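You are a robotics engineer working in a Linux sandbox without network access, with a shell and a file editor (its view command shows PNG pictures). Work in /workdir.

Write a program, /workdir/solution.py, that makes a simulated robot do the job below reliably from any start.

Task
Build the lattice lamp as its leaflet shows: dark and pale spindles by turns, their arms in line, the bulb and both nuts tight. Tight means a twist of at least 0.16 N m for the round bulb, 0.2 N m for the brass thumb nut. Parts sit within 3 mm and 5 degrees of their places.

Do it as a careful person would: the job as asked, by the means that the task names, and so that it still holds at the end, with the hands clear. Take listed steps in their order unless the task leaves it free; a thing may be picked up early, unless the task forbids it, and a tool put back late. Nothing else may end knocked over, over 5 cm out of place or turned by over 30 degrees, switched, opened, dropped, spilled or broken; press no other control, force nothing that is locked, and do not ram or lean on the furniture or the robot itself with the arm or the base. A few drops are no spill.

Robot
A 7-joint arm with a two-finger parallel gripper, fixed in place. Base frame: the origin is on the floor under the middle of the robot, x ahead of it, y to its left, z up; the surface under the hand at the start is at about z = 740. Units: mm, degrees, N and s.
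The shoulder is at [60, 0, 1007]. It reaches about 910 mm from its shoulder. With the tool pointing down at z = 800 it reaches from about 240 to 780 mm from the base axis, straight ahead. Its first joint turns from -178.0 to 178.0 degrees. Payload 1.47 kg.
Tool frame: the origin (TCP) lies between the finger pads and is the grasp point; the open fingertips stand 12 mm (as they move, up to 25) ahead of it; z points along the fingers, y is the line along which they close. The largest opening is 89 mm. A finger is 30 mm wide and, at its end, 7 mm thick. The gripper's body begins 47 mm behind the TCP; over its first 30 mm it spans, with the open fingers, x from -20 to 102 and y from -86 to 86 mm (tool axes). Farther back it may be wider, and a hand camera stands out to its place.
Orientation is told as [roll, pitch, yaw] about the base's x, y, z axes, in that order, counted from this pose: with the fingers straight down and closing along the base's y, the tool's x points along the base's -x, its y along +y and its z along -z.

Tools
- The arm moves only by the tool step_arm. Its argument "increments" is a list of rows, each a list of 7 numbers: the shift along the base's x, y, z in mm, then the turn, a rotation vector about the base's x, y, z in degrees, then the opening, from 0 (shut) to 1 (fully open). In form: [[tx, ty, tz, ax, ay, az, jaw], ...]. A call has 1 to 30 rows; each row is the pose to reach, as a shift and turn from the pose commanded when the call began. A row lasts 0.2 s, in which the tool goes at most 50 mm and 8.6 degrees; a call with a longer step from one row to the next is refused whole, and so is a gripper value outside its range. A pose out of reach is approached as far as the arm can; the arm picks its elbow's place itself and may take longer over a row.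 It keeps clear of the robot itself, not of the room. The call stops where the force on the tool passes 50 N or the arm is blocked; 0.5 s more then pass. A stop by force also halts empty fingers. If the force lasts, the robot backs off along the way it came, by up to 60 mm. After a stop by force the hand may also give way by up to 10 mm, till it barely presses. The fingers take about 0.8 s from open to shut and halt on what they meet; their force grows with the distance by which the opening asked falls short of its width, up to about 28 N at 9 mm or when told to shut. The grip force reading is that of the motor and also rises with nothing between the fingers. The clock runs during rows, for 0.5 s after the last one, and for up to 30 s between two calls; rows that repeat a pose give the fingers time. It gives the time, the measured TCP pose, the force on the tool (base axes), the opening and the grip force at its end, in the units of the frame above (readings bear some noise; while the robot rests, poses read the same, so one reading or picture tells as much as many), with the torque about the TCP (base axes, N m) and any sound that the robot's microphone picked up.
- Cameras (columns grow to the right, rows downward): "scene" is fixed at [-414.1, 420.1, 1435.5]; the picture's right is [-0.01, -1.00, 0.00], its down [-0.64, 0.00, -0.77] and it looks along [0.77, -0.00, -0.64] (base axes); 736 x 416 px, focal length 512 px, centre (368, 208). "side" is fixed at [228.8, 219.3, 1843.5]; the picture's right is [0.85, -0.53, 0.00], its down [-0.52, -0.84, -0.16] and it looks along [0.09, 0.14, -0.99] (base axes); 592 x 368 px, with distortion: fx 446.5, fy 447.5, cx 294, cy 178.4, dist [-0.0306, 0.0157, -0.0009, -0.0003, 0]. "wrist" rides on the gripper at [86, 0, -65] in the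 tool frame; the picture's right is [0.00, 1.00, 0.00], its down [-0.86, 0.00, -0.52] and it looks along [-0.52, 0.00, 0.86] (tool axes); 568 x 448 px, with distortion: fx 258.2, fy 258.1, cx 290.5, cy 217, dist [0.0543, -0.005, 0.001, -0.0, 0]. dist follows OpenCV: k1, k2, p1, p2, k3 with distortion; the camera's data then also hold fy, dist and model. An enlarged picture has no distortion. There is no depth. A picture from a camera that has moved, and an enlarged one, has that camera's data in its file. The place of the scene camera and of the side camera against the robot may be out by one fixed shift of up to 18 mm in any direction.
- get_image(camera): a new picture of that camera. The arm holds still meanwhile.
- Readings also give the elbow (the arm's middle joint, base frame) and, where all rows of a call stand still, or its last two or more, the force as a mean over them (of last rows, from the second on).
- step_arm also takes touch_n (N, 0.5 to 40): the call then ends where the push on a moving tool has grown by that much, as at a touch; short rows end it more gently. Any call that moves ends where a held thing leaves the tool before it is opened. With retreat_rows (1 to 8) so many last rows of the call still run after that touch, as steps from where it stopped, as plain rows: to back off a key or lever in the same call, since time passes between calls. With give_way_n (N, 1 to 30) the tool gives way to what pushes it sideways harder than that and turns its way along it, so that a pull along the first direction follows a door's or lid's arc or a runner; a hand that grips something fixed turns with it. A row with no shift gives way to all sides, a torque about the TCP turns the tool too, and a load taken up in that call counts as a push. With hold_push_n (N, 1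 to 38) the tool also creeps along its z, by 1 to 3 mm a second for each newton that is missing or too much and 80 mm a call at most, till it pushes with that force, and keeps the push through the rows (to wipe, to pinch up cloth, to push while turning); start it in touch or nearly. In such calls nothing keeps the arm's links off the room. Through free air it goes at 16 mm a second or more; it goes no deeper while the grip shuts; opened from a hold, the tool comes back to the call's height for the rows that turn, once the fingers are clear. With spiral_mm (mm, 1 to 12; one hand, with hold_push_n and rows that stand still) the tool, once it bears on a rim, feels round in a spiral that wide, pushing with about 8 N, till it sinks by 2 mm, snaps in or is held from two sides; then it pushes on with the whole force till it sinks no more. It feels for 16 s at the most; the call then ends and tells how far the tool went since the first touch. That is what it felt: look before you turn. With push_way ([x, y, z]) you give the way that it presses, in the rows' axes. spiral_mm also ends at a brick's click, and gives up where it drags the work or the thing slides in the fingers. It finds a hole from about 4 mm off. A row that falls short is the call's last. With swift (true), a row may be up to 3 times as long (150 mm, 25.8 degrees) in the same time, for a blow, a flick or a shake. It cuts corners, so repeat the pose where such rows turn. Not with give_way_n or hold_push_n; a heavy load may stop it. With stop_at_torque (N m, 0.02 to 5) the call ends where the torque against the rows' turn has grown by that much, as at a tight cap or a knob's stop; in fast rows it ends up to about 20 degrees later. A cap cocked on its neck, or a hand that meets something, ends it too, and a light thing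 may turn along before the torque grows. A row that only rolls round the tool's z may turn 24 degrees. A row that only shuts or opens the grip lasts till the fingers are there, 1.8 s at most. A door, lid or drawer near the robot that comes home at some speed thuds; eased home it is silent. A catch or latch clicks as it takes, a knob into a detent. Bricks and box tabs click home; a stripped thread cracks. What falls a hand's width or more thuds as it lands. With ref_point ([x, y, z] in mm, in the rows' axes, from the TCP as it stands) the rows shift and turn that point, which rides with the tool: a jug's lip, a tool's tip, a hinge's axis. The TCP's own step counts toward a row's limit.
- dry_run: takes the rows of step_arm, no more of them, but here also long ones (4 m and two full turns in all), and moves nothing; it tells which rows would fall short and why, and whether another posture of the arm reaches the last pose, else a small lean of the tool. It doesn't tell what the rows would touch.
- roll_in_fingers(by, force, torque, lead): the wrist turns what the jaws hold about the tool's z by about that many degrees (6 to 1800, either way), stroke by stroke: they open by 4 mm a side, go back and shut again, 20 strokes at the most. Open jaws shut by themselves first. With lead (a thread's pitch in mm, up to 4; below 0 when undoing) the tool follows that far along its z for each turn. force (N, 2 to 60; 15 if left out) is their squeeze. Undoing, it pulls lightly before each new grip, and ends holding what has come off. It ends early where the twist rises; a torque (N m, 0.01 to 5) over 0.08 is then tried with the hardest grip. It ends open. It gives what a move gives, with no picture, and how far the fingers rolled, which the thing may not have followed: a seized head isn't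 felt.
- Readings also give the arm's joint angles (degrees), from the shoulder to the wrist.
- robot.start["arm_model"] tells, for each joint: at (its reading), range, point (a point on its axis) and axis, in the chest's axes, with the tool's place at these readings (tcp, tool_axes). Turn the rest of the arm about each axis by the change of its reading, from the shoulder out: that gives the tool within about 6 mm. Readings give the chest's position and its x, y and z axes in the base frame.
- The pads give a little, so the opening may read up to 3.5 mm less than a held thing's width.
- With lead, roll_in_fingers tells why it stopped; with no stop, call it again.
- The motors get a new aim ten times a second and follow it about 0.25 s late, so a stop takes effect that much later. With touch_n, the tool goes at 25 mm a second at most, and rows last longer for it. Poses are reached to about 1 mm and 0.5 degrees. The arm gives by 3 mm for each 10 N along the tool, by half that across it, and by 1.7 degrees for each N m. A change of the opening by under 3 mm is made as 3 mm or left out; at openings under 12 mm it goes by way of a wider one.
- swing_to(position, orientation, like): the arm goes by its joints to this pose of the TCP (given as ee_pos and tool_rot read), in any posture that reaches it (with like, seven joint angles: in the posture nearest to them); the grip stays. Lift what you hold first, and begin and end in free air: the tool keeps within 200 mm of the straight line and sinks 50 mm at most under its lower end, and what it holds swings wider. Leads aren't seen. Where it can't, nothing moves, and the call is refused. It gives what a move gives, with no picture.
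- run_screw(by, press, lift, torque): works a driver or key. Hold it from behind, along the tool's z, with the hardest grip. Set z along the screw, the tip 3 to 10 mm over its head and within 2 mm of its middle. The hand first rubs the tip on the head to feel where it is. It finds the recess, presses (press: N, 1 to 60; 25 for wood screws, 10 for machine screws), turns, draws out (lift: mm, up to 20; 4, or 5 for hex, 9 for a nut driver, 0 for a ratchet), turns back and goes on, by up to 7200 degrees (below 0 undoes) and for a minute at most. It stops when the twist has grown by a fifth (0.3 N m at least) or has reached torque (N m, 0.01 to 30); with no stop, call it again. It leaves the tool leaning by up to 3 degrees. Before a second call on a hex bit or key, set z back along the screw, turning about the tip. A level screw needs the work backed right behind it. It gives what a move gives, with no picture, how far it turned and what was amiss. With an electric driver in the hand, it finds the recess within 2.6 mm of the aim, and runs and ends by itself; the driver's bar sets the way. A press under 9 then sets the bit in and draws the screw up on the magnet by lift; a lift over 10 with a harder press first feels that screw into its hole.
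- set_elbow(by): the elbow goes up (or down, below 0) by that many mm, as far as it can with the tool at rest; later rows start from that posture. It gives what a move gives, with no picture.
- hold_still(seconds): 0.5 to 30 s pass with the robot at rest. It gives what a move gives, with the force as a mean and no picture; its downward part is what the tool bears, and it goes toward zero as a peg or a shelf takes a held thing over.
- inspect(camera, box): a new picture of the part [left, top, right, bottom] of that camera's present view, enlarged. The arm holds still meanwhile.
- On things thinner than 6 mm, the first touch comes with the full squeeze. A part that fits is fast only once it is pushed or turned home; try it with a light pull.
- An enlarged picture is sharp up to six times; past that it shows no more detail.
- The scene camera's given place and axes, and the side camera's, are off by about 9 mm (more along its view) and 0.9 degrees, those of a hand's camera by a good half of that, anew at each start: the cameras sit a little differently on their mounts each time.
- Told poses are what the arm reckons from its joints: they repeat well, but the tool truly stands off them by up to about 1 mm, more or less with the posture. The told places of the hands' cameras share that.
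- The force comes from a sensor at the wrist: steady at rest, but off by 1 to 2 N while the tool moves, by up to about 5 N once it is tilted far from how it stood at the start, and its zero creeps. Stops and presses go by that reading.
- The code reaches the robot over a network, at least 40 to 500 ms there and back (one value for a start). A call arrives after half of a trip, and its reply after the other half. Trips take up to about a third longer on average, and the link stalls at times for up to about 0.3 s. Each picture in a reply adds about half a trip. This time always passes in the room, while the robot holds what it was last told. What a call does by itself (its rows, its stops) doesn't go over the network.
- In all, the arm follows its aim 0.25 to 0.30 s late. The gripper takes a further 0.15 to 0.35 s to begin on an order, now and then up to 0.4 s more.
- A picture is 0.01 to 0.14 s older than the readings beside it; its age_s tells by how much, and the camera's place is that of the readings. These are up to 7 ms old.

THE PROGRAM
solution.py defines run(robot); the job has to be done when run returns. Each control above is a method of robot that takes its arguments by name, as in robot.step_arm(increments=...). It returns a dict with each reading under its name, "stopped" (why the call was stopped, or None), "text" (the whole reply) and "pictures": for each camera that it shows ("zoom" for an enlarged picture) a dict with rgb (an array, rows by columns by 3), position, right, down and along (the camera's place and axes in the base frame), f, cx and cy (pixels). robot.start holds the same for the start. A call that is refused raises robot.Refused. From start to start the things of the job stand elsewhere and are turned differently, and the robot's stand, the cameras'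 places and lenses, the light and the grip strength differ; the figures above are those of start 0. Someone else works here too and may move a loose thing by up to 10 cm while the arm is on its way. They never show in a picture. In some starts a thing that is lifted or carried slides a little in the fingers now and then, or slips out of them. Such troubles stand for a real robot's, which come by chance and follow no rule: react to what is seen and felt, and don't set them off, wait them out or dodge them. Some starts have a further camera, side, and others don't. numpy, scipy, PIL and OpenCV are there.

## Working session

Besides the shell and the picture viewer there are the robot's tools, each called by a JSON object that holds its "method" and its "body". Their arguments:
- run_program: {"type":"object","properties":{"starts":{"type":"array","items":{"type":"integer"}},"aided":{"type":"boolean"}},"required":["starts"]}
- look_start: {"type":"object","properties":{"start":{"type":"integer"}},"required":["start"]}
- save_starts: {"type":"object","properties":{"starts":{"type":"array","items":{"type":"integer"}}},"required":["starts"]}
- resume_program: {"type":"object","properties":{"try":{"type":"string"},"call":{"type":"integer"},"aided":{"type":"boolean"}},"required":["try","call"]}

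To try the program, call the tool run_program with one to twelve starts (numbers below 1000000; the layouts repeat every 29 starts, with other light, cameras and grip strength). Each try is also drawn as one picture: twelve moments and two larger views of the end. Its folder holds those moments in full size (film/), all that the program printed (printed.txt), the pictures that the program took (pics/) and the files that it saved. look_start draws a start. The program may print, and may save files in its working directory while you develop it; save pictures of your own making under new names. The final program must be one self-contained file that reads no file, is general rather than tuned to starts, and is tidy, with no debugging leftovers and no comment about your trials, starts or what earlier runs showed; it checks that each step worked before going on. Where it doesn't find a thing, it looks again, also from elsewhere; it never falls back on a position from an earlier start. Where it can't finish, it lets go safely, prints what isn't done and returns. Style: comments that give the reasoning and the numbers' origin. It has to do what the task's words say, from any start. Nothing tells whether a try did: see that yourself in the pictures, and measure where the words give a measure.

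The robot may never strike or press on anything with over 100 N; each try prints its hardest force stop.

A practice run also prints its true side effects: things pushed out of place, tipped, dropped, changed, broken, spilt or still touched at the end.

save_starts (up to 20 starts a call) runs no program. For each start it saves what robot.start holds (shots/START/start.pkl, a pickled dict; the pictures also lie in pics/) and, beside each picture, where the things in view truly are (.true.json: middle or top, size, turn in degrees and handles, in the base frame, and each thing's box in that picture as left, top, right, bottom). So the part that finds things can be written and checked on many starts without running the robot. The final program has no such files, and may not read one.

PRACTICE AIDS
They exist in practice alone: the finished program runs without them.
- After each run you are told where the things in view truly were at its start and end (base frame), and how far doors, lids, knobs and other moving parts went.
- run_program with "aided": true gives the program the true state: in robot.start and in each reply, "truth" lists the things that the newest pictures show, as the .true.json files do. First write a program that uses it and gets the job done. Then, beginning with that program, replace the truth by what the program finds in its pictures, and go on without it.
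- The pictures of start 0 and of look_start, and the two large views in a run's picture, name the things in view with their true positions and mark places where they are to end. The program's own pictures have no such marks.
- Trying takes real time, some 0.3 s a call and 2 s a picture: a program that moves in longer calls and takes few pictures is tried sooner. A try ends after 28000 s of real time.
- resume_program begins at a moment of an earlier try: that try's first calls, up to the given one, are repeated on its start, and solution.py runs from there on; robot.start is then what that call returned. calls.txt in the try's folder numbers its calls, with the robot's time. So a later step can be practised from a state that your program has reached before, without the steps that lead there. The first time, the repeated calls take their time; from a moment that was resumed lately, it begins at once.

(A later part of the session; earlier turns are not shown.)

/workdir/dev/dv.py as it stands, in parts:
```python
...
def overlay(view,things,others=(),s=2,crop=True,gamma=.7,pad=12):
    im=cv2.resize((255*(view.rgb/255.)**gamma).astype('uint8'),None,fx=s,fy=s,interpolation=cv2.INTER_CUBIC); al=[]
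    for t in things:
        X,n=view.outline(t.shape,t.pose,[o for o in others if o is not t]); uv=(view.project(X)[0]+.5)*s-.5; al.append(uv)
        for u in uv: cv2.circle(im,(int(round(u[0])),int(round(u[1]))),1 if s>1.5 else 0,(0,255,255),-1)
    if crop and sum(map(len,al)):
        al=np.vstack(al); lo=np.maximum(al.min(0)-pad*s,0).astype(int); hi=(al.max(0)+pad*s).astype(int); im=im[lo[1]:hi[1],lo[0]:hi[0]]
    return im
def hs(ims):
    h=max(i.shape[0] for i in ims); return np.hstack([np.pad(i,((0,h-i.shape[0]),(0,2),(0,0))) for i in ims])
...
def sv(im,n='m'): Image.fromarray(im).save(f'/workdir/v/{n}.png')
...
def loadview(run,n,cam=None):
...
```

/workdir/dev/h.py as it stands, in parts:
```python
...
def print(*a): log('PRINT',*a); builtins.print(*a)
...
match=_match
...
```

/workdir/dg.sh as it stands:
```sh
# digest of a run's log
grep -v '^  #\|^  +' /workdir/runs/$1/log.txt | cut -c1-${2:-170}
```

```bash
cd /workdir; bash dg.sh 030_start5 200 | head -60; echo ------; bash dg.sh 030_start3 200 | awk '/PRINT|False|ACCEPTED|^\+|sight|along|arms|PUSHED|STARTED|CHECKPOINT|^judge|^plan/' | head -130
```

```text
recognise 63s missing {} gone []
  rejected [('post', 0.09, [286.0, 986.0, 771.0]), ('middle rail', 0.06, [941.0, -209.0, 750.0]), ('post', 0.04, [188.0, 897.0, 761.0])]
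CHECKPOINT 69 BUILD bulb t 71.2
PRINT bulb: no grip has room
CHECKPOINT 69 RECOVER bulb t 71.2
TRUTH []
recognise 0s missing {} gone []
  rejected []
CHECKPOINT 92 BUILD bulb t 135.7
PRINT bulb: no grip has room
CHECKPOINT 92 RECOVER bulb t 135.7
TRUTH []
recognise 0s missing {} gone []
  rejected []
CHECKPOINT 113 BUILD bulb t 167.1
PRINT bulb: no grip has room
CHECKPOINT 113 end t 167.1
PRINT undone ['bulb', 'lower left post', 'lower right post', 'lower spindle 5', 'lower spindle 1', 'lower spindle 4', 'lower spindle 3', 'lower spindle 2', 'middle rail', 'upper left post', 'upper rig
------
CHECKPOINT 71 BUILD bulb t 97.6
plan bulb cost 6.7 tilt 48 final False take [268.0, -399.9, 774.6, -177.9, -22.4, -64.8] put [348.5, -426.7, 809.7, 180.0, 48.0, -135.0] 0.1s
plan bulb cost 4.2 tilt 48 final False take [269.9, -399.3, 775.2, -177.8, -22.4, -64.9] put [348.5, -426.7, 809.7, 180.0, 48.0, -135.0] 0.0s
plan bulb cost 0.1 tilt 0 final True take [355.6, -419.3, 813.7, 180.0, 0.0, -135.0] put [564.5, -53.5, 872.5, -179.9, -0.0, -142.3] 0.1s
plan bulb cost -2.5 tilt 0 final True take [355.7, -420.2, 813.4, -180.0, 0.0, -135.0] put [564.5, -53.5, 872.5, -179.9, -0.0, -142.3] 0.0s
judge 133 bulb True 0.95/207 [0.8, -0.7, -0.7, 0.0, 0.0, 0.0] 
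CHECKPOINT 133 BUILD lower left post t 325.9
plan lower left post cost 1.9 tilt 40 final True take [273.4, 154.9, 790.8, 180.0, 40.0, -30.0] put [469.7, 32.8, 832.8, 180.0, 39.9, -67.2] 0.3s
plan lower left post cost -0.7 tilt 40 final True take [273.0, 154.4, 790.5, 179.8, 40.0, -30.1] put [472.7, 35.9, 832.8, 179.9, 39.9, -22.2] 0.1s
judge 163 lower left post True 0.84/672 [0.6, 0.2, -0.2, -0.1, 0.1, 0.0] TRUE [0.5, 0.1, 0.4] tilt 0 vs 0.2
CHECKPOINT 163 BUILD lower right post t 378.3
plan lower right post cost 2.2 tilt 40 final True take [269.1, 56.4, 790.8, 180.0, 40.0, 15.0] put [498.3, -171.7, 833.0, 180.0, 39.9, -67.2] 0.2s
plan lower right post cost -0.3 tilt 40 final True take [269.4, 56.0, 790.4, 179.8, 40.1, 14.9] put [501.3, -164.2, 832.9, 179.9, 40.0, 22.8] 0.1s
judge 192 lower right post True 0.83/621 [0.5, 0.1, -0.5, -0.1, -0.0, 0.0] TRUE [-0.4, -0.5, 0.5] tilt 0 vs 0.2
CHECKPOINT 192 BUILD lower spindle 5 t 430.4
plan lower spindle 5 cost 2.2 tilt 30 final True take [631.4, 156.7, 792.7, -180.0, 30.0, -88.2] put [491.7, -128.6, 825.9, 180.0, 30.1, 97.9] 0.2s
plan lower spindle 5 cost -0.4 tilt 30 final True take [630.5, 158.2, 792.1, 180.0, 30.1, -88.6] put [491.7, -128.6, 825.9, 180.0, 30.1, 97.9] 0.0s
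judge 222 lower spindle 5 True 0.84/570 [-0.0, 0.3, -0.2, -0.1, -0.1, 0.1] TRUE [-1.2, -1.0, 0.5] tilt 0 vs 0.2 yaw -0.1
CHECKPOINT 222 BUILD lower spindle 1 t 486.1
plan lower spindle 1 cost 2.9 tilt 20 final True take [559.1, 199.0, 805.0, -180.0, 20.0, 90.2] put [474.1, 2.4, 826.6, -180.0, 19.9, -82.1] 0.2s
plan lower spindle 1 cost 0.7 tilt 20 final True take [558.7, 190.4, 804.8, -180.0, 19.9, -90.1] put [474.1, 2.4, 826.6, -180.0, 19.9, -82.1] 0.0s
plan lower spindle 1 cost 0.2 tilt 20 final True take [558.0, 189.7, 804.6, 179.9, 20.0, -89.8] put [474.1, 2.4, 826.6, -180.0, 19.9, -82.1] 0.0s
judge 257 lower spindle 1 True 0.83/531 [-0.2, 0.3, -0.3, -0.0, 0.0, -0.2] TRUE [0.3, -0.1, 1.1] tilt 0 vs 0.1 yaw 0.3
CHECKPOINT 257 BUILD lower spindle 4 t 549.0
plan lower spindle 4 cost 2.1 tilt 0 final True take [465.9, -422.1, 806.0, -180.0, 0.0, -89.9] put [487.7, -100.2, 827.4, 180.0, 0.1, 97.9] 0.2s
plan lower spindle 4 cost -0.4 tilt 0 final True take [466.9, -421.8, 805.8, 179.9, 0.1, -90.4] put [487.7, -100.2, 827.4, 180.0, 0.1, 97.9] 0.0s
judge 287 lower spindle 4 True 0.77/500 [-0.0, 0.9, 1.3, -0.3, 0.1, -0.0] TRUE [0.2, -1.6, -0.5] tilt 0 vs 0.4 yaw 0.2
CHECKPOINT 287 BUILD lower spindle 3 t 605.0
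plan lower spindle 3 cost 2.7 tilt -10 final True take [558.4, 286.0, 811.5, 180.0, -10.0, 89.8] put [483.4, -67.2, 832.9, 180.0, -9.9, 97.8] 0.1s
plan lower spindle 3 cost 0.2 tilt -10 final True take [557.6, 288.2, 811.6, 180.0, -10.0, 90.4] put [483.4, -67.2, 832.9, 180.0, -9.9, 97.8] 0.0s
judge 315 lower spindle 3 True 0.72/464 [-0.3, 0.0, 1.0, -0.2, 0.1, 0.1] TRUE [0.3, -0.6, -0.1] tilt 0 vs 0.3 yaw 0.1
CHECKPOINT 315 BUILD lower spindle 2 t 652.0
plan lower spindle 2 cost 2.1 tilt 0 final True take [466.0, -374.0, 806.0, 180.0, 0.0, 88.8] put [478.1, -27.8, 827.0, -180.0, -0.1, -82.2] 0.1s
plan lower spindle 2 cost -0.3 tilt 0 final True take [467.1, -372.5, 805.7, -180.0, 0.1, 89.8] put [478.1, -27.8, 827.0, -180.0, -0.1, -82.2] 0.0s
judge 344 lower spindle 2 True 0.74/341 [0.0, -1.7, 1.9, 0.5, 0.1, -1.4] TRUE [-0.1, 1.4, -0.9] tilt 0 vs 0.4 yaw 0.5
judge 352 lower spindle 2 True 0.56/476 [-0.4, -1.3, -1.1, -0.3, -0.1, 0.4] TRUE [0.3, 1.1, 2.2] tilt 0 vs 0.4 yaw -1.3
judge 352 lower spindle 3 False 0.51/456 [-0.5, -1.5, -0.9, -0.0, 0.1, 86.9] TRUE [0.4, 0.9, 2.0] tilt 0 vs 0.1 yaw -86.9
judge 352 lower spindle 4 True 0.57/474 [-0.4, -1.8, -0.9, -0.2, -0.1, 1.5] TRUE [0.4, 0.9, 1.9] tilt 0 vs 0.3 yaw -1.4
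judge 352 lower spindle 1 True 0.57/460 [-0.3, -1.3, -1.2, -0.1, -0.1, -0.4] TRUE [0.2, 0.3, 2.3] tilt 0 vs 0.2 yaw 0.5
judge 352 lower spindle 5 False 0.52/455 [-0.7, -1.9, -0.7, -0.0, -0.1, -84.1] TRUE [-0.3, 0.6, 1.6] tilt 0 vs 0.1 yaw 84.2
judge 352 lower right post True 0.66/406 [-0.7, -2.0, -0.2, 0.3, -0.1, -0.0] TRUE [0.5, 0.3, 1.1] tilt 0 vs 0.2
judge 352 lower left post True 0.60/339 [-0.4, -0.7, -0.6, 0.2, 0.3, -0.0] TRUE [0.5, 0.0, 1.7] tilt 0 vs 0.3
PRINT middle rail: a part under it does not sit right
CHECKPOINT 352 RECOVER middle rail t 723.0
+ top rail 0.27/0.56 [307.3, -103.6, 739.0, 0.0, 0.0, 87.4] 
CHECKPOINT 544 BUILD lower spindle 5 t 1112.1
plan lower spindle 5 cost 2.9 tilt 20 final True take [558.7, 236.6, 805.0, 180.0, 20.0, -90.3] put [491.6, -130.9, 826.5, 180.0, 20.1, 97.8] 0.1s
plan lower spindle 5 cost 0.4 tilt 20 final True take [558.2, 238.1, 804.7, 180.0, 20.0, -89.8] put [491.6, -130.9, 826.5, 180.0, 20.1, 97.8] 0.0s
PRINT lower spindle 5: the pose is out of reach
CHECKPOINT 562 RECOVER lower spindle 5 t 1157.5
PRINT setting the dark spindle aside: the part sits askew in the hand
judge 596 lower right post True 0.58/779 [0.6, -0.4, 0.1, -0.1, -0.1, 0.0] TRUE [-0.4, 0.9, 0.7] tilt 0 vs 0.3
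judge 596 lower left post True 0.58/559 [-0.1, 0.5, 0.3, 0.0, 0.3, -0.0] TRUE [0.3, -0.1, 1.1] tilt 0 vs 0.3
judge 596 lower spindle 5 False 0.55/809 [0.4, 0.0, -0.2, 0.1, 0.6, 6.3] TRUE [0.0, 0.8, 1.1] tilt 0 vs 0.5 yaw -0.1
+ dark spindle 0.11/0.39 [376.4, 323.7, 743.1, 81.7, -1.5, -142.8] TRUE [0.4, -0.3, 8.1] tilt 72 vs 81.7 yaw 56.8
CHECKPOINT 768 BUILD lower spindle 5 t 1577.4
plan lower spindle 5 cost 3.2 tilt 20 final True take [529.2, 415.5, 793.9, -180.0, 20.0, -114.5] put [491.6, -131.0, 826.2, -180.0, 20.2, 97.8] 0.2s
plan lower spindle 5 cost 0.6 tilt 20 final True take [527.5, 417.1, 793.3, 179.9, 20.0, -114.3] put [491.6, -131.0, 826.2, -180.0, 20.2, 97.8] 0.0s
judge 796 lower spindle 5 False 0.48/241 [-0.1, 1.1, 1.8, -0.7, -0.0, -1.9] TRUE [2.7, -2.9, 6.3] tilt 21 vs 0.8 yaw -0.0
PRINT lower spindle 5: the part is not seen to sit right
CHECKPOINT 796 RECOVER lower spindle 5 t 1639.6
judge 819 lower right post True 0.54/768 [0.2, -0.6, 0.6, 0.1, -0.1, 0.0] TRUE [-0.1, 0.2, 0.4] tilt 0 vs 0.1
judge 819 lower left post True 0.61/586 [-0.2, 0.5, 0.7, 0.0, 0.3, -0.0] TRUE [0.2, 0.0, 1.0] tilt 0 vs 0.4
judge 819 lower spindle 5 False 0.28/832 [0.2, -0.0, 3.8, 0.6, -0.9, 11.6] TRUE [3.1, -1.0, 4.3] tilt 21 vs 1.0 yaw -13.4
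+ dark spindle 0.14/0.46 [376.3, 322.5, 744.1, 73.3, 3.0, -144.1] TRUE [-0.3, 1.8, 1.5] tilt 72 vs 73.4 yaw 58.1
CHECKPOINT 996 BUILD lower spindle 5 t 2027.7
plan lower spindle 5 cost 9.7 tilt 45 final False take [331.4, 381.9, 773.7, -176.6, -28.3, -55.7] put [563.8, 140.2, 830.6, 180.0, 45.0, -45.0] 0.1s
plan lower spindle 5 cost 10.6 tilt 45 final False take [332.1, 384.7, 772.8, 174.2, -29.4, -48.6] put [563.8, 140.2, 830.6, 180.0, 45.0, -45.0] 0.2s
plan lower spindle 5 cost 2.9 tilt 20 final True take [562.4, 148.2, 804.6, 180.0, 20.0, 30.2] put [491.2, -130.9, 826.8, -179.9, 20.1, 97.7] 0.0s
plan lower spindle 5 cost 0.3 tilt 20 final True take [556.9, 149.6, 804.2, -179.9, 20.1, 119.3] put [491.2, -130.9, 826.8, -179.9, 20.1, 97.7] 0.0s
plan lower spindle 5 cost 0.1 tilt 20 final True take [557.1, 150.1, 804.5, 179.9, 20.1, 119.1] put [491.2, -130.9, 826.8, -179.9, 20.1, 97.7] 0.0s
judge 1054 lower spindle 5 False 0.81/258 [0.6, 0.2, 0.1, -0.9, -0.6, 3.2] TRUE [-0.9, -0.3, 0.3] tilt 0 vs 1.2 yaw -3.0
PRINT lower spindle 5: the part is not seen to sit right
CHECKPOINT 1054 end t 2133.9
PRINT undone ['lower spindle 5', 'lower spindle 3', 'middle rail', 'upper left post', 'upper right post', 'upper spindle 5', 'upper spindle 1', 'upper spindle 4', 'upper spindle 3', 'upper spindle 2',
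```

```bash
cd /workdir; cat dev/sh.py; cat dev/dv.py; ls runs/030_start3/v | tr '\n' ' ' | cut -c1-900; python3 dev/sh.py runs/030_start3 "n in (348,349,350,351,352)" 750; grep -n -B12 "judge 352 lower spindle 2" runs/030_start3/log.txt | cut -c1-170
```

```text
import sys,glob,re,numpy as np
from PIL import Image, ImageDraw
d=sys.argv[1]; d=d if '/' in d else sorted(glob.glob(f'/workdir/runs/*{d}*'))[-1]
fs=sorted(glob.glob(d+'/v/*.jpg'),key=lambda f:int(re.findall(r'\d+',f.split('/')[-1])[0]))
if len(sys.argv)>2 and sys.argv[2]!='-': fs=[f for f in fs if eval(sys.argv[2],{'n':int(re.findall(r'\d+',f.split('/')[-1])[0]),'s':f.endswith('s.jpg')})]
W=int(sys.argv[3]) if len(sys.argv)>3 else 480; C=max(1,min(len(fs),1500//W)); H=W*448//568
M=Image.new('RGB',(W*C,H*((len(fs)+C-1)//C)))
for k,f in enumerate(fs):
    im=Image.open(f); im.thumbnail((W,H),Image.LANCZOS); ImageDraw.Draw(im).text((3,3),f.split('/')[-1][:-4],fill='red'); M.paste(im,(k%C*W,k//C*H))
M.save('/workdir/v/m.png'); print(d,len(fs))
import sys, glob, pickle, time, json
sys.path.insert(0,'/workdir/dev')
from PIL import Image
import functools
for _f in sorted(glob.glob('/workdir/src/*.py')): exec(compile(open(_f).read(),_f,'exec'))
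if 'finger_screen' not in globals():
    @functools.lru_cache(None)
    def finger_screen(w): return Shape(*[Box((-17,17),sorted((s*(w/2-1),s*(w/2+14))),(-45,27)) for s in (1,-1)])
    SHAPES={}
_C=Camera
def Camera():
    c=_C.__new__(_C); c.mount=shift(86,0,-65)@turn('z',90)@turn('x',-31.13); c.error=np.eye(4); c.table_tone=np.array([5.05,.03,.12],np.float32); return c
def oldview(p,cam):
    T=np.eye(4); T[:3,:3]=p['R']; T[:3,3]=p['p']; return View(p,T,p['width'],cam)
def overlay(view,things,others=(),s=2,crop=True,gamma=.7,pad=12):
    im=cv2.resize((255*(view.rgb/255.)**gamma).astype('uint8'),None,fx=s,fy=s,interpolation=cv2.INTER_CUBIC); al=[]
    for t in things:
        X,n=view.outline(t.shape,t.pose,[o for o in others if o is not t]); uv=(view.project(X)[0]+.5)*s-.5; al.append(uv)
        for u in uv: cv2.circle(im,(int(round(u[0])),int(round(u[1]))),1 if s>1.5 else 0,(0,255,255),-1)
    if crop and sum(map(len,al)):
        al=np.vstack(al); lo=np.maximum(al.min(0)-pad*s,0).astype(int); hi=(al.max(0)+pad*s).astype(int); im=im[lo[1]:hi[1],lo[0]:hi[0]]
    return im
def hs(ims):
    h=max(i.shape[0] for i in ims); return np.hstack([np.pad(i,((0,h-i.shape[0]),(0,2),(0,0))) for i in ims])
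def vs(ims):
    w=max(i.shape[1] for i in ims); return np.vstack([np.pad(i,((0,2),(0,w-i.shape[1]),(0,0))) for i in ims])
def sv(im,n='m'): Image.fromarray(im).save(f'/workdir/v/{n}.png')
def show(T): return np.r_[T[:3,3].round(1), Rotation.from_matrix(T[:3,:3]).as_euler('xyz',degrees=True).round(2)].tolist()
def tune(build,dims,thing,views,others=(),steps=(1.,.5,.25,.1),fixed=(),refit=None):
    "coordinate search of dims on a sharp edge score"
    def score():
        thing.shape=SHAPES[thing.kind]=build(**dims); tot=0;n=0
        for v in views:
            X,nn=v.outline(thing.shape,thing.pose,others,gap=3.)
            if len(X)<3: continue
            o,s,sg=v.nearest_edges(X,nn,slack); tot+=(s*(np.exp(-.5*(o/sg)**2)-.4)).sum()
        return tot
    for st in steps:
        slack=max(st*.9,.25)
        for rep in range(2):
            for k in dims:
                if k in fixed: continue
                x=dims[k]; c=[]
                for d in (-1,-.5,0,.5,1):
                    dims[k]=x+d*st; c.append((score(),-abs(d),dims[k]))
                dims[k]=round(max(c)[2],3)
            score()
            if refit: refit(slack)
    return dims
np.set_printoptions(suppress=True,precision=2,linewidth=170)
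def onz(v,uv,z):
    r=v.ray(np.array(uv,float)); e=v.pose[:3,3]; return e+r*(z-e[2])/r[2]
def tri(*pairs):
    A=np.zeros((3,3));b=np.zeros(3)
    for v,uv in pairs:
        r=unit(v.ray(np.array(uv,float))); M=np.eye(3)-np.outer(r,r); A+=M; b+=M@v.pose[:3,3]
    return np.linalg.solve(A,b)
def truth(s):
    tr=json.load(open(f'/workdir/shots/{s}/pics/000_scene.true.json')); return tr if isinstance(tr,list) else tr['things']
STARTS=(1,2,4,8,10,13,14,17,18,19)
def loadworld(s):
    L=pickle.load(open(f'/workdir/runs/007_start{s}/log.pkl','rb')); cam=Camera(); th,ol,cam.error,cam.table_tone=pickle.load(open(f'/workdir/dev/world{s}.pkl','rb'))
    tb=Table(cam); tb.things=[Thing(*x) for x in th]; tb.plinth=tb.things[0]; tb.outline=ol
    return tb,[oldview(p,cam) for p in L[:20]]
def loadview(run,n,cam=None):
    d=pickle.load(open(sorted(glob.glob(f'/workdir/runs/*{run}'))[-1]+f'/v/{n}.pkl','rb'))
    if cam is None: cam=Camera(); cam.error=d['error']; cam.mount=d.get('mount',cam.mount); cam.table_tone=d['tone']
    if d['pic']['rgb'].ndim<3: d['pic']['rgb']=cv2.imdecode(d['pic']['rgb'],1)
    v=View(d['pic'],d['tool'],d['opening'],cam); v.d=d
    v.things=[Thing(k,T) for k,T,b in d['things']]
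    for t,x in zip(v.things,d['things']): t.place=x[2][0] if isinstance(x[2],tuple) else x[2]
    v.held=None if d['held'] is None else v.things[d['held']]
    return v
def loadside(run,n):
    p=pickle.load(open(sorted(glob.glob(f'/workdir/runs/*{run}'))[-1]+f'/v/{n}s.pkl','rb')); return View(p,shift(0,0,5000),50,Camera())
10.pkl 1001.jpg 1001.pkl 1005.jpg 1005.pkl 1014.jpg 1014.pkl 1026.jpg 1026.pkl 1032.jpg 1032.pkl 1036.jpg 1036.pkl 1045.jpg 1045.pkl 1054.jpg 1054.pkl 1056s.jpg 108.jpg 108.pkl 112.jpg 112.pkl 121.jpg 121.pkl 13.jpg 13.pkl 133.jpg 133.pkl 139.jpg 139.pkl 143.jpg 143.pkl 152.jpg 152.pkl 16.pkl 163.jpg 163.pkl 169.jpg 169.pkl 173.jpg 173.pkl 181.jpg 181.pkl 19.pkl 192.jpg 192.pkl 198.jpg 198.pkl 202.jpg 202.pkl 212.jpg 212.pkl 22.pkl 222.jpg 222.pkl 228.jpg 228.pkl 235.jpg 235.pkl 239.jpg 239.pkl 248.jpg 248.pkl 25.pkl 257.jpg 257.pkl 264.jpg 264.pkl 268.jpg 268.pkl 278.jpg 278.pkl 28.pkl 287.jpg 287.pkl 293.jpg 293.pkl 297.jpg 297.pkl 306.jpg 306.pkl 31.pkl 315.jpg 315.pkl 321.jpg 321.pkl 325.jpg 325.pkl 335.jpg 335.pkl 344.jpg 344.pkl 349.pkl 35.pkl 352.jpg 352.pkl 353s.jpg 359.jpg 359.pkl 362.pkl 365.pkl 369.jpg 369.pkl 372.jpg 372.pkl 379.pkl 38.pkl 383.pkl 389.pkl 392.pkl 397.pkl 400.
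runs/030_start3 1
324-  #337 5x[0,0,-24,0,-0,0,0]{'touch_n': 6.0} -> [478,-28.3,840.8] F[-0.3,0,-0.9] T[0.02,-0.04,-0.01] w18.1  
325-  #338 6x[0,0,-8.5,0,0,0,0]{'touch_n': 14.0} -> [478.3,-28.2,832.5] F[-0.5,0.2,-0.7] T[-0.01,-0.08,-0.01] w18.1  
326-  #339 5x[0,0,-6.5,0,0,0,0]{'touch_n': 9.0} -> [478.3,-28.2,828.9] F[-2.4,0,4.1] T[0.03,-0.06,-0.01] w18.1  
327-lowered [0.1, -0.0, 0.5] calls 4
328-  #340 1x[0,0,0,0,0,0,0.3] -> [478.1,-28.2,828.8] F[-0.6,-0.1,-0.6] T[0.02,-0.1,0] w27.9  
329-  #341 4x[0,0,15,0,0,0,0.3] -> [478.1,-28.1,841.1] F[-0.3,0,-0.6] T[0.01,-0.05,-0.01] w27.9  
330-  #342 3x[0,0,35,0,0,0,0.3] -> [477.2,-28.3,875.8] F[-0.8,-0.2,-1.3] T[0.06,-0.12,-0.01] w27.9  
331-judge 344 lower spindle 2 True 0.74/341 [0.0, -1.7, 1.9, 0.5, 0.1, -1.4] TRUE [-0.1, 1.4, -0.9] tilt 0 vs 0.4 yaw 0.5
332-  #345 6x[-0.5,-0.1,204,-0,0,0.1,0.3] -> [476.5,-28.4,1079.8] F[-0.1,-0.1,-1.1] T[0.03,-0.03,-0.01] w27.9  
333-  #346 1x[0,0,0,0,0,0,1] -> [476.8,-28.3,1079.7] F[-0.3,0.1,-0.9] T[0,-0.05,-0.01] w88.8  
334-  #347 11x[105.2,-35.9,-51.2,3,3.3,81.8,1] -> [582.3,-64.3,1028.3] F[0.1,-0.3,-0.4] T[0.06,0,0] w88.8 j[-8,13,2,90,-1,81,-7] 
335-  #350 21x[-185.9,-48.3,0,-0,0.1,-150,1] -> [396.3,-112.7,1028.6] F[-0.5,0.3,-0.6] T[-0.02,-0.07,-0.01] w88.8 j[-22,-26,1,133,4,71,128] 
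336:judge 352 lower spindle 2 True 0.56/476 [-0.4, -1.3, -1.1, -0.3, -0.1, 0.4] TRUE [0.3, 1.1, 2.2] tilt 0 vs 0.4 yaw -1.3
```

```bash
cd /workdir; cat src/30_vision.py
```

```text
# ---------------------------------------------------------------------------
# Seeing: shapes are fitted to the edges in the hand camera's pictures.
# ---------------------------------------------------------------------------
# Mean and spread of each material's log brightness, red over green and green over blue,
# counted from those of the table top.
TONES = {'table': ((-.1, 0, 0), (.35, .022, .028)), 'floor': ((-.3, .08, -.04), (.15, .025, .025)),
         'dark': ((-1., .12, -.05), (.5, .05, .055)), 'beech': ((-.35, .065, .065), (.35, .022, .028)),
         'pale': ((-.3, .145, .18), (.35, .03, .05)), 'amber': ((-.55, .22, .3), (.22, .045, .15)),
         'brass': ((-.7, .25, .82), (.55, .12, .2)), 'white': ((.1, -.045, -.115), (.35, .03, .035))}


class Thing:
    """A thing on the table or in the hand."""

    def __init__(self, kind, pose, shape=None):
        self.kind, self.pose, self.shape = kind, pose, shape or SHAPES[kind]
        self.place = None       # its place on the lamp, once it sits there

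    @property
    def centre(self):
        return apply(self.pose, self.shape.centre)

    @property
    def lean(self):
        return angle_between(self.pose[:3, 2], UP)


def sample(image, uv):
    """The image's values at pixel places of any array shape."""
    flat = np.clip(uv.reshape(-1, 2), -9, 9999).astype(np.float32)
    count = len(flat)
    flat = np.pad(flat, ((0, 1024 - count % 1024), (0, 0))).reshape(-1, 1024, 2)
    values = cv2.remap(image, flat, None, cv2.INTER_LINEAR)
    return values.reshape(-1, image.shape[2])[:count].reshape(uv.shape[:-1] + image.shape[2:])


class View:
    """A picture without distortion, its edges, and where the camera and the tool were."""

    def __init__(self, picture, tool, opening, camera):
        self.tool, self.opening, self.camera = tool, opening, camera
        self.f = picture['f']
        self.middle = np.array([picture['cx'], picture['cy']]) - .5     # told from the pixel's corner
        rgb = np.ascontiguousarray(picture['rgb'][..., :3])
        self.size = np.array(rgb.shape[1::-1])
        self.low, self.high = np.zeros(2), self.size - 1.       # corners of the part that holds picture
        if picture.get('dist') is not None:
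            lens, ideal = (np.array([[self.f, 0, self.middle[0]], [0, fy, self.middle[1]], [0, 0, 1]])
                           for fy in (picture.get('fy', self.f), self.f))
            maps = cv2.initUndistortRectifyMap(lens, np.array(picture['dist'], float), None, ideal,
                                               rgb.shape[1::-1], cv2.CV_32FC1)
            rgb = cv2.remap(rgb, *maps, cv2.INTER_CUBIC, borderMode=cv2.BORDER_REPLICATE)
            for k in (0, 1):
                filled = np.flatnonzero(((maps[k] >= 0) & (maps[k] <= self.high[k])).all(axis=k))
                self.low[k], self.high[k] = filled[0], filled[-1]
        self.rgb = rgb
        # Logarithms make steps in brightness and hue independent of the light.
        log = np.log(rgb.astype(np.float32) + 12.)
        r, g, b = log.transpose(2, 0, 1)
        self.tone = cv2.GaussianBlur(np.dstack([(r + g + b) / 3, r - g, g - b]), (0, 0), .8)
        gx, gy = (cv2.Sobel(self.tone, cv2.CV_32F, *d) / 8 for d in ((1, 0), (0, 1)))
        # Squaring the gradient as a complex number keeps its line but not its sign.
        self.field = np.dstack([(gx * gx - gy * gy).sum(axis=2), (2 * gx * gy).sum(axis=2)])
        self.grain = max(.004, 2.2 * np.sqrt(np.median(np.linalg.norm(self.field, axis=2))))
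        self._soft, self._colours = {}, None

    @property
    def pose(self):
        return self.tool @ self.camera.mount @ self.camera.error

    def project(self, X):
        """Pixels and depths of points."""
        local = apply(inverse(self.pose), X)
        depth = np.maximum(local[..., 2], 1.)
        return self.middle + self.f * local[..., :2] / depth[..., None], depth

    def ray(self, uv):
        return np.concatenate([(uv - self.middle) / self.f, np.ones(uv.shape[:-1] + (1,))], -1) @ self.pose[:3, :3].T

    def within(self, uv, margin=2):
        return ((uv >= self.low + margin) & (uv <= self.high - margin)).all(axis=-1)

    def clear(self, X, others):
        """Which points lie in the picture with neither the hand nor another thing before them."""
        eye = self.pose[:3, 3]
        seen = self.within(self.project(X)[0])
        if not seen.any():
            return seen
        middle = X[seen].mean(axis=0)
        spread = np.linalg.norm(X[seen] - middle, axis=1).max()
        for shape, pose in [(finger_screen(round(self.opening)), self.tool)] + [(t.shape, t.pose) for t in others]:
            offset = apply(pose, shape.centre) - eye
            nearest = np.clip(offset @ unit(middle - eye), 0., np.linalg.norm(middle - eye)) * unit(middle - eye)
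            if np.linalg.norm(offset - nearest) < shape.radius + spread and seen.any():
                back = inverse(pose)
                seen[seen] = ~shape.hides(apply(back, eye), apply(back, X[seen]))
        return seen

    def outline(self, shape, pose, others=(), gap=4.):
        """The shape's visible edge points, some pixels apart, and the edges' normals in the picture."""
        uv, depth = self.project(apply(pose, shape.centre))
        if depth < 20 or not self.within(uv, -1.2 * shape.radius * self.f / depth):
            return np.zeros((0, 3)), np.zeros((0, 2))
        P, way = shape.edges(apply(inverse(pose), self.pose[:3, 3]), max(gap * depth / self.f, shape.radius / 45))
        X, way = apply(pose, P), way @ pose[:3, :3].T
        seen = self.within(self.project(X)[0]) if isinstance(shape, Lines) else self.clear(X, others)
        along = unit(self.project(X[seen] + .2 * way[seen])[0] - self.project(X[seen])[0])
        return X[seen], np.c_[-along[:, 1], along[:, 0]]

    def nearest_edges(self, X, normal, slack):
        """For each point: how far along its normal the likeliest edge lies (px), and its strength (0..1)."""
        uv, depth = self.project(X)
        sigma = np.clip(slack * self.f / depth, 1., 14.)
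        reach = int(2.5 * sigma.max()) + 1
        steps = np.arange(-reach, reach + 1.)
        field = sample(self.field, uv[:, None] + steps[:, None] * normal[:, None])
        response = np.sqrt(np.maximum((field * doubled(normal)[:, None]).sum(axis=2), 0.))
        left, mid, right = response[:, :-2], response[:, 1:-1], response[:, 2:]
        offset = steps[1:-1] + .5 * (left - right) / np.minimum(left + right - 2 * mid, -1e-9)
        strength = mid ** 2 / (mid ** 2 + self.grain ** 2) * ((mid >= left) & (mid > right))
        liking = strength * mid ** .5 * np.exp(-.5 * (steps[1:-1] / sigma[:, None]) ** 2)
        best = np.arange(len(X)), liking.argmax(axis=1)
        return np.clip(offset[best], -reach, reach), strength[best], sigma

    def soft(self, blur):
        """The edge field, evened out in strength and spread by so many pixels."""
        blur = max(.5, round(2 * blur) / 2)
        if blur not in self._soft:
            level = np.linalg.norm(self.field, axis=2, keepdims=True) + (1.5 * self.grain) ** 2
            self._soft = dict(list(self._soft.items())[-2:])        # each takes 2 MB
            self._soft[blur] = cv2.GaussianBlur(self.field / level, (0, 0), blur) * float(np.sqrt(1 + blur * blur / 1.5))
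        return self._soft[blur]

    def colour(self, name):
        """For each pixel the chance that it shows this material."""
        if self._colours is None:
            tone = self.tone - self.camera.table_tone
            odds = {key: np.exp(-.5 * (((tone - np.float32(mean)) / np.float32(spread)) ** 2).sum(axis=2))
                    for key, (mean, spread) in TONES.items()}
            total = sum(odds.values()) + .005
            self._colours = {key: (255 * value / total).astype(np.uint8) for key, value in odds.items()}
        return self._colours[name] / np.float32(255)

    def unhidden(self):
        """1 for the pixels that show the room, 0 for the fingers and the empty border."""
        mask = np.zeros(self.rgb.shape[:2], np.float32)
        mask[int(self.low[1]):int(self.high[1]), int(self.low[0]):int(self.high[0])] = 1
        for box in finger_boxes(self.opening, 3.):
            corners = self.project(apply(self.tool @ box.at, box.skin(999.)))[0]
            cv2.fillConvexPoly(mask, cv2.convexHull(corners.astype(np.int32)), 0)
        return mask


def doubled(normal):
    return np.c_[normal[:, 0] ** 2 - normal[:, 1] ** 2, 2 * normal[:, 0] * normal[:, 1]]


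def equations(view, thing, others, slack):
    """Linear equations that tie the thing's and the camera's small motions to the edges seen."""
    X, normal = view.outline(thing.shape, thing.pose, others)
    if len(X) < 6:
        return None
    offset, strength, sigma = view.nearest_edges(X, normal, slack)
    local = apply(inverse(view.pose), X)
    gain = view.f / local[:, 2:] * np.c_[normal, -(normal * local[:, :2]).sum(axis=1) / local[:, 2]]
    world = gain @ view.pose[:3, :3].T
    of_thing = np.c_[world, np.cross(X - thing.centre, world)]
    of_camera = -np.c_[gain, np.cross(local, gain)]
    # Neighbouring points share their errors, so a point counts as 2 px of noise.
    weight = strength / (1 + (offset / sigma) ** 2) ** 2 / np.maximum(sigma, 2.) ** 2
    return of_thing, of_camera, offset, weight


def moved(thing, step):
    """The thing's pose after a shift and a turn about its centre, in base axes."""
    return shift(*thing.centre) @ twist(step) @ shift(*-thing.centre) @ thing.pose


def doubt(spreads, frame=np.eye(4)):
    """Inverse covariance from three spreads in mm and three in degrees along a frame's axes."""
    axes = np.kron(np.eye(2), frame[:3, :3])
    return axes @ np.diag(1 / np.r_[spreads[:3], np.radians(spreads[3:])] ** 2) @ axes.T


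def fit(thing, views, others, stiffness, slacks=(3., 2., 1.2, .7, .4, .3)):
    """Move the thing onto its edges; stiffness tells how firmly it is held to where it was."""
    total = np.zeros(6)
    for slack in slacks:
        H, g = stiffness.copy(), -stiffness @ total
        for view in views:
            rows = equations(view, thing, others, slack)
            if rows:
                J, _, offset, weight = rows
                H += (J.T * weight) @ J
                g += (J.T * weight) @ offset
        step = np.linalg.solve(H, g)
        thing.pose = moved(thing, step)
        total += step


def match(thing, views, others):
    """The share of the thing's visible edges that the pictures bear out, and their number."""
    hits = count = 0
    for view in views:
        X, normal = view.outline(thing.shape, thing.pose, others)
        if len(X) >= 6:
            offset, strength, sigma = view.nearest_edges(X, normal, .5)
            hits += (strength * np.exp(-.5 * (offset / sigma) ** 2)).sum()
            count += len(X)
    return hits / max(count, 1), count


def evidence(thing, views, others):
    """Unlike the share, this gains nothing from a pose that hides edges; chance bears out up to 0.4 of them."""
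    share, count = match(thing, views, others)
    return (share - .42) * count


def best_of(thing, poses, shifts, views, others, blur):
    """Give the thing that one of the poses, with one of the shifts, which lies best on the edges."""
    scores = np.zeros((len(poses), len(shifts)))
    for k, pose in enumerate(poses):
        count = 0
        for view in views:
            X, normal = view.outline(thing.shape, pose, others, gap=5.)
            if len(X) >= 6:
                uv, depth = view.project(X + shifts[:, None])
                field = sample(view.soft(min(blur * view.f / depth.mean(), 8.)), uv)
                scores[k] += (field * doubled(normal)).sum(axis=(1, 2))
                count += len(X)
        scores[k] /= np.sqrt(count + 20)        # in units of what chance would give
    k, j = np.unravel_index(scores.argmax(), scores.shape)
    thing.pose = shift(*shifts[j]) @ poses[k]


def grid(reach, step):
    """Level shifts within a square."""
    ticks = np.arange(-round(reach / step), round(reach / step) + 1) * step
    return np.array([[x, y, 0.] for x in ticks for y in ticks])


def finger_sightings(views):
    return [(Thing('fingers', view.tool, finger_outline(view.opening)), [view], (), doubt([.01] * 6)) for view in views]


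class Camera:
    """Where the hand camera is told to sit on the tool, and how it truly sits against that."""

    def __init__(self, picture, tool):
        told = shift(*picture['position'])
        told[:3, :3] = Rotation.from_matrix(np.array([picture['right'], picture['down'], picture['along']]).T).as_matrix()
        self.mount = inverse(tool) @ told
        self.f, self.middle = picture['f'], np.array([picture['cx'], picture['cy']])
        self.size = np.array(picture['rgb'].shape[1::-1])
        self.error = np.eye(4)
        self.table_tone = np.array([5.05, .03, .12], np.float32)    # the beige top in average light

    def balance(self, views):
        """Take the table's tone in this light: the commonest one near the usual."""
        tones = np.vstack([view.tone[::6, ::6].reshape(-1, 3) for view in views])
        for width in (1.6, 1.3, 1., .8, .7, .7):
            near = (np.abs(tones - self.table_tone) < width * np.array([.3, .04, .05])).all(axis=1)
            if near.any():
                self.table_tone = np.median(tones[near], axis=0)

    def calibrate(self, sightings, slacks):
        """Fit the error together with things' poses; a sighting is (thing, views, others, stiffness)."""
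        size = 6 + 6 * len(sightings)
        prior = np.zeros((size, size))
        prior[:6, :6] = doubt([5, 5, 5, .6, .6, .6])      # the mount's stated scatter
        for k, sighting in enumerate(sightings, 1):
            prior[6 * k:6 * k + 6, 6 * k:6 * k + 6] = sighting[3]
        total = np.r_[untwist(self.error), np.zeros(size - 6)]
        for slack in slacks:
            H, g = prior.copy(), -prior @ total
            for k, (thing, views, others, _) in enumerate(sightings, 1):
                index = np.r_[0:6, 6 * k:6 * k + 6]
                for view in views:
                    rows = equations(view, thing, others, slack)
                    if rows:
                        J, weight = np.c_[rows[1], rows[0]], rows[3]
                        H[np.ix_(index, index)] += (J.T * weight) @ J
                        g[index] += (J.T * weight) @ rows[2]
            step = np.linalg.solve(H, g)
            total += step
            self.error = self.error @ twist(step[:6])
            for k, sighting in enumerate(sightings, 1):
                sighting[0].pose = moved(sighting[0], step[6 * k:6 * k + 6])
```

```bash
cd /workdir; cat > dev/t20.py <<'E'
exec(open('/workdir/dev/dv.py').read())
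V=[loadview('030_start3',n) for n in (349,352)]
ims=[overlay(v,[t for t in v.things if t.place or t.kind=='plinth'],v.things,s=1.4,crop=False) for v in V]
sv(hs(ims))
for v in V:
    print([ (t.place or t.kind,round(match(t,[v],[o for o in v.things if o is not t])[0],2)) for t in v.things if t.place or t.kind=='plinth'])
E
python3 dev/t20.py
```

```text
[('plinth', np.float64(0.48)), ('bulb', np.float64(0.35)), ('lower left post', np.float64(0.51)), ('lower right post', np.float64(0.29)), ('lower spindle 5', np.float64(0.31)), ('lower spindle 1', np.float64(0.38)), ('lower spindle 4', np.float64(0.32)), ('lower spindle 3', np.float64(0.34)), ('lower spindle 2', np.float64(0.35))]
[('plinth', np.float64(0.29)), ('bulb', np.float64(0.21)), ('lower left post', np.float64(0.36)), ('lower right post', np.float64(0.26)), ('lower spindle 5', np.float64(0.25)), ('lower spindle 1', np.float64(0.31)), ('lower spindle 4', np.float64(0.21)), ('lower spindle 3', np.float64(0.27)), ('lower spindle 2', np.float64(0.27))]
```

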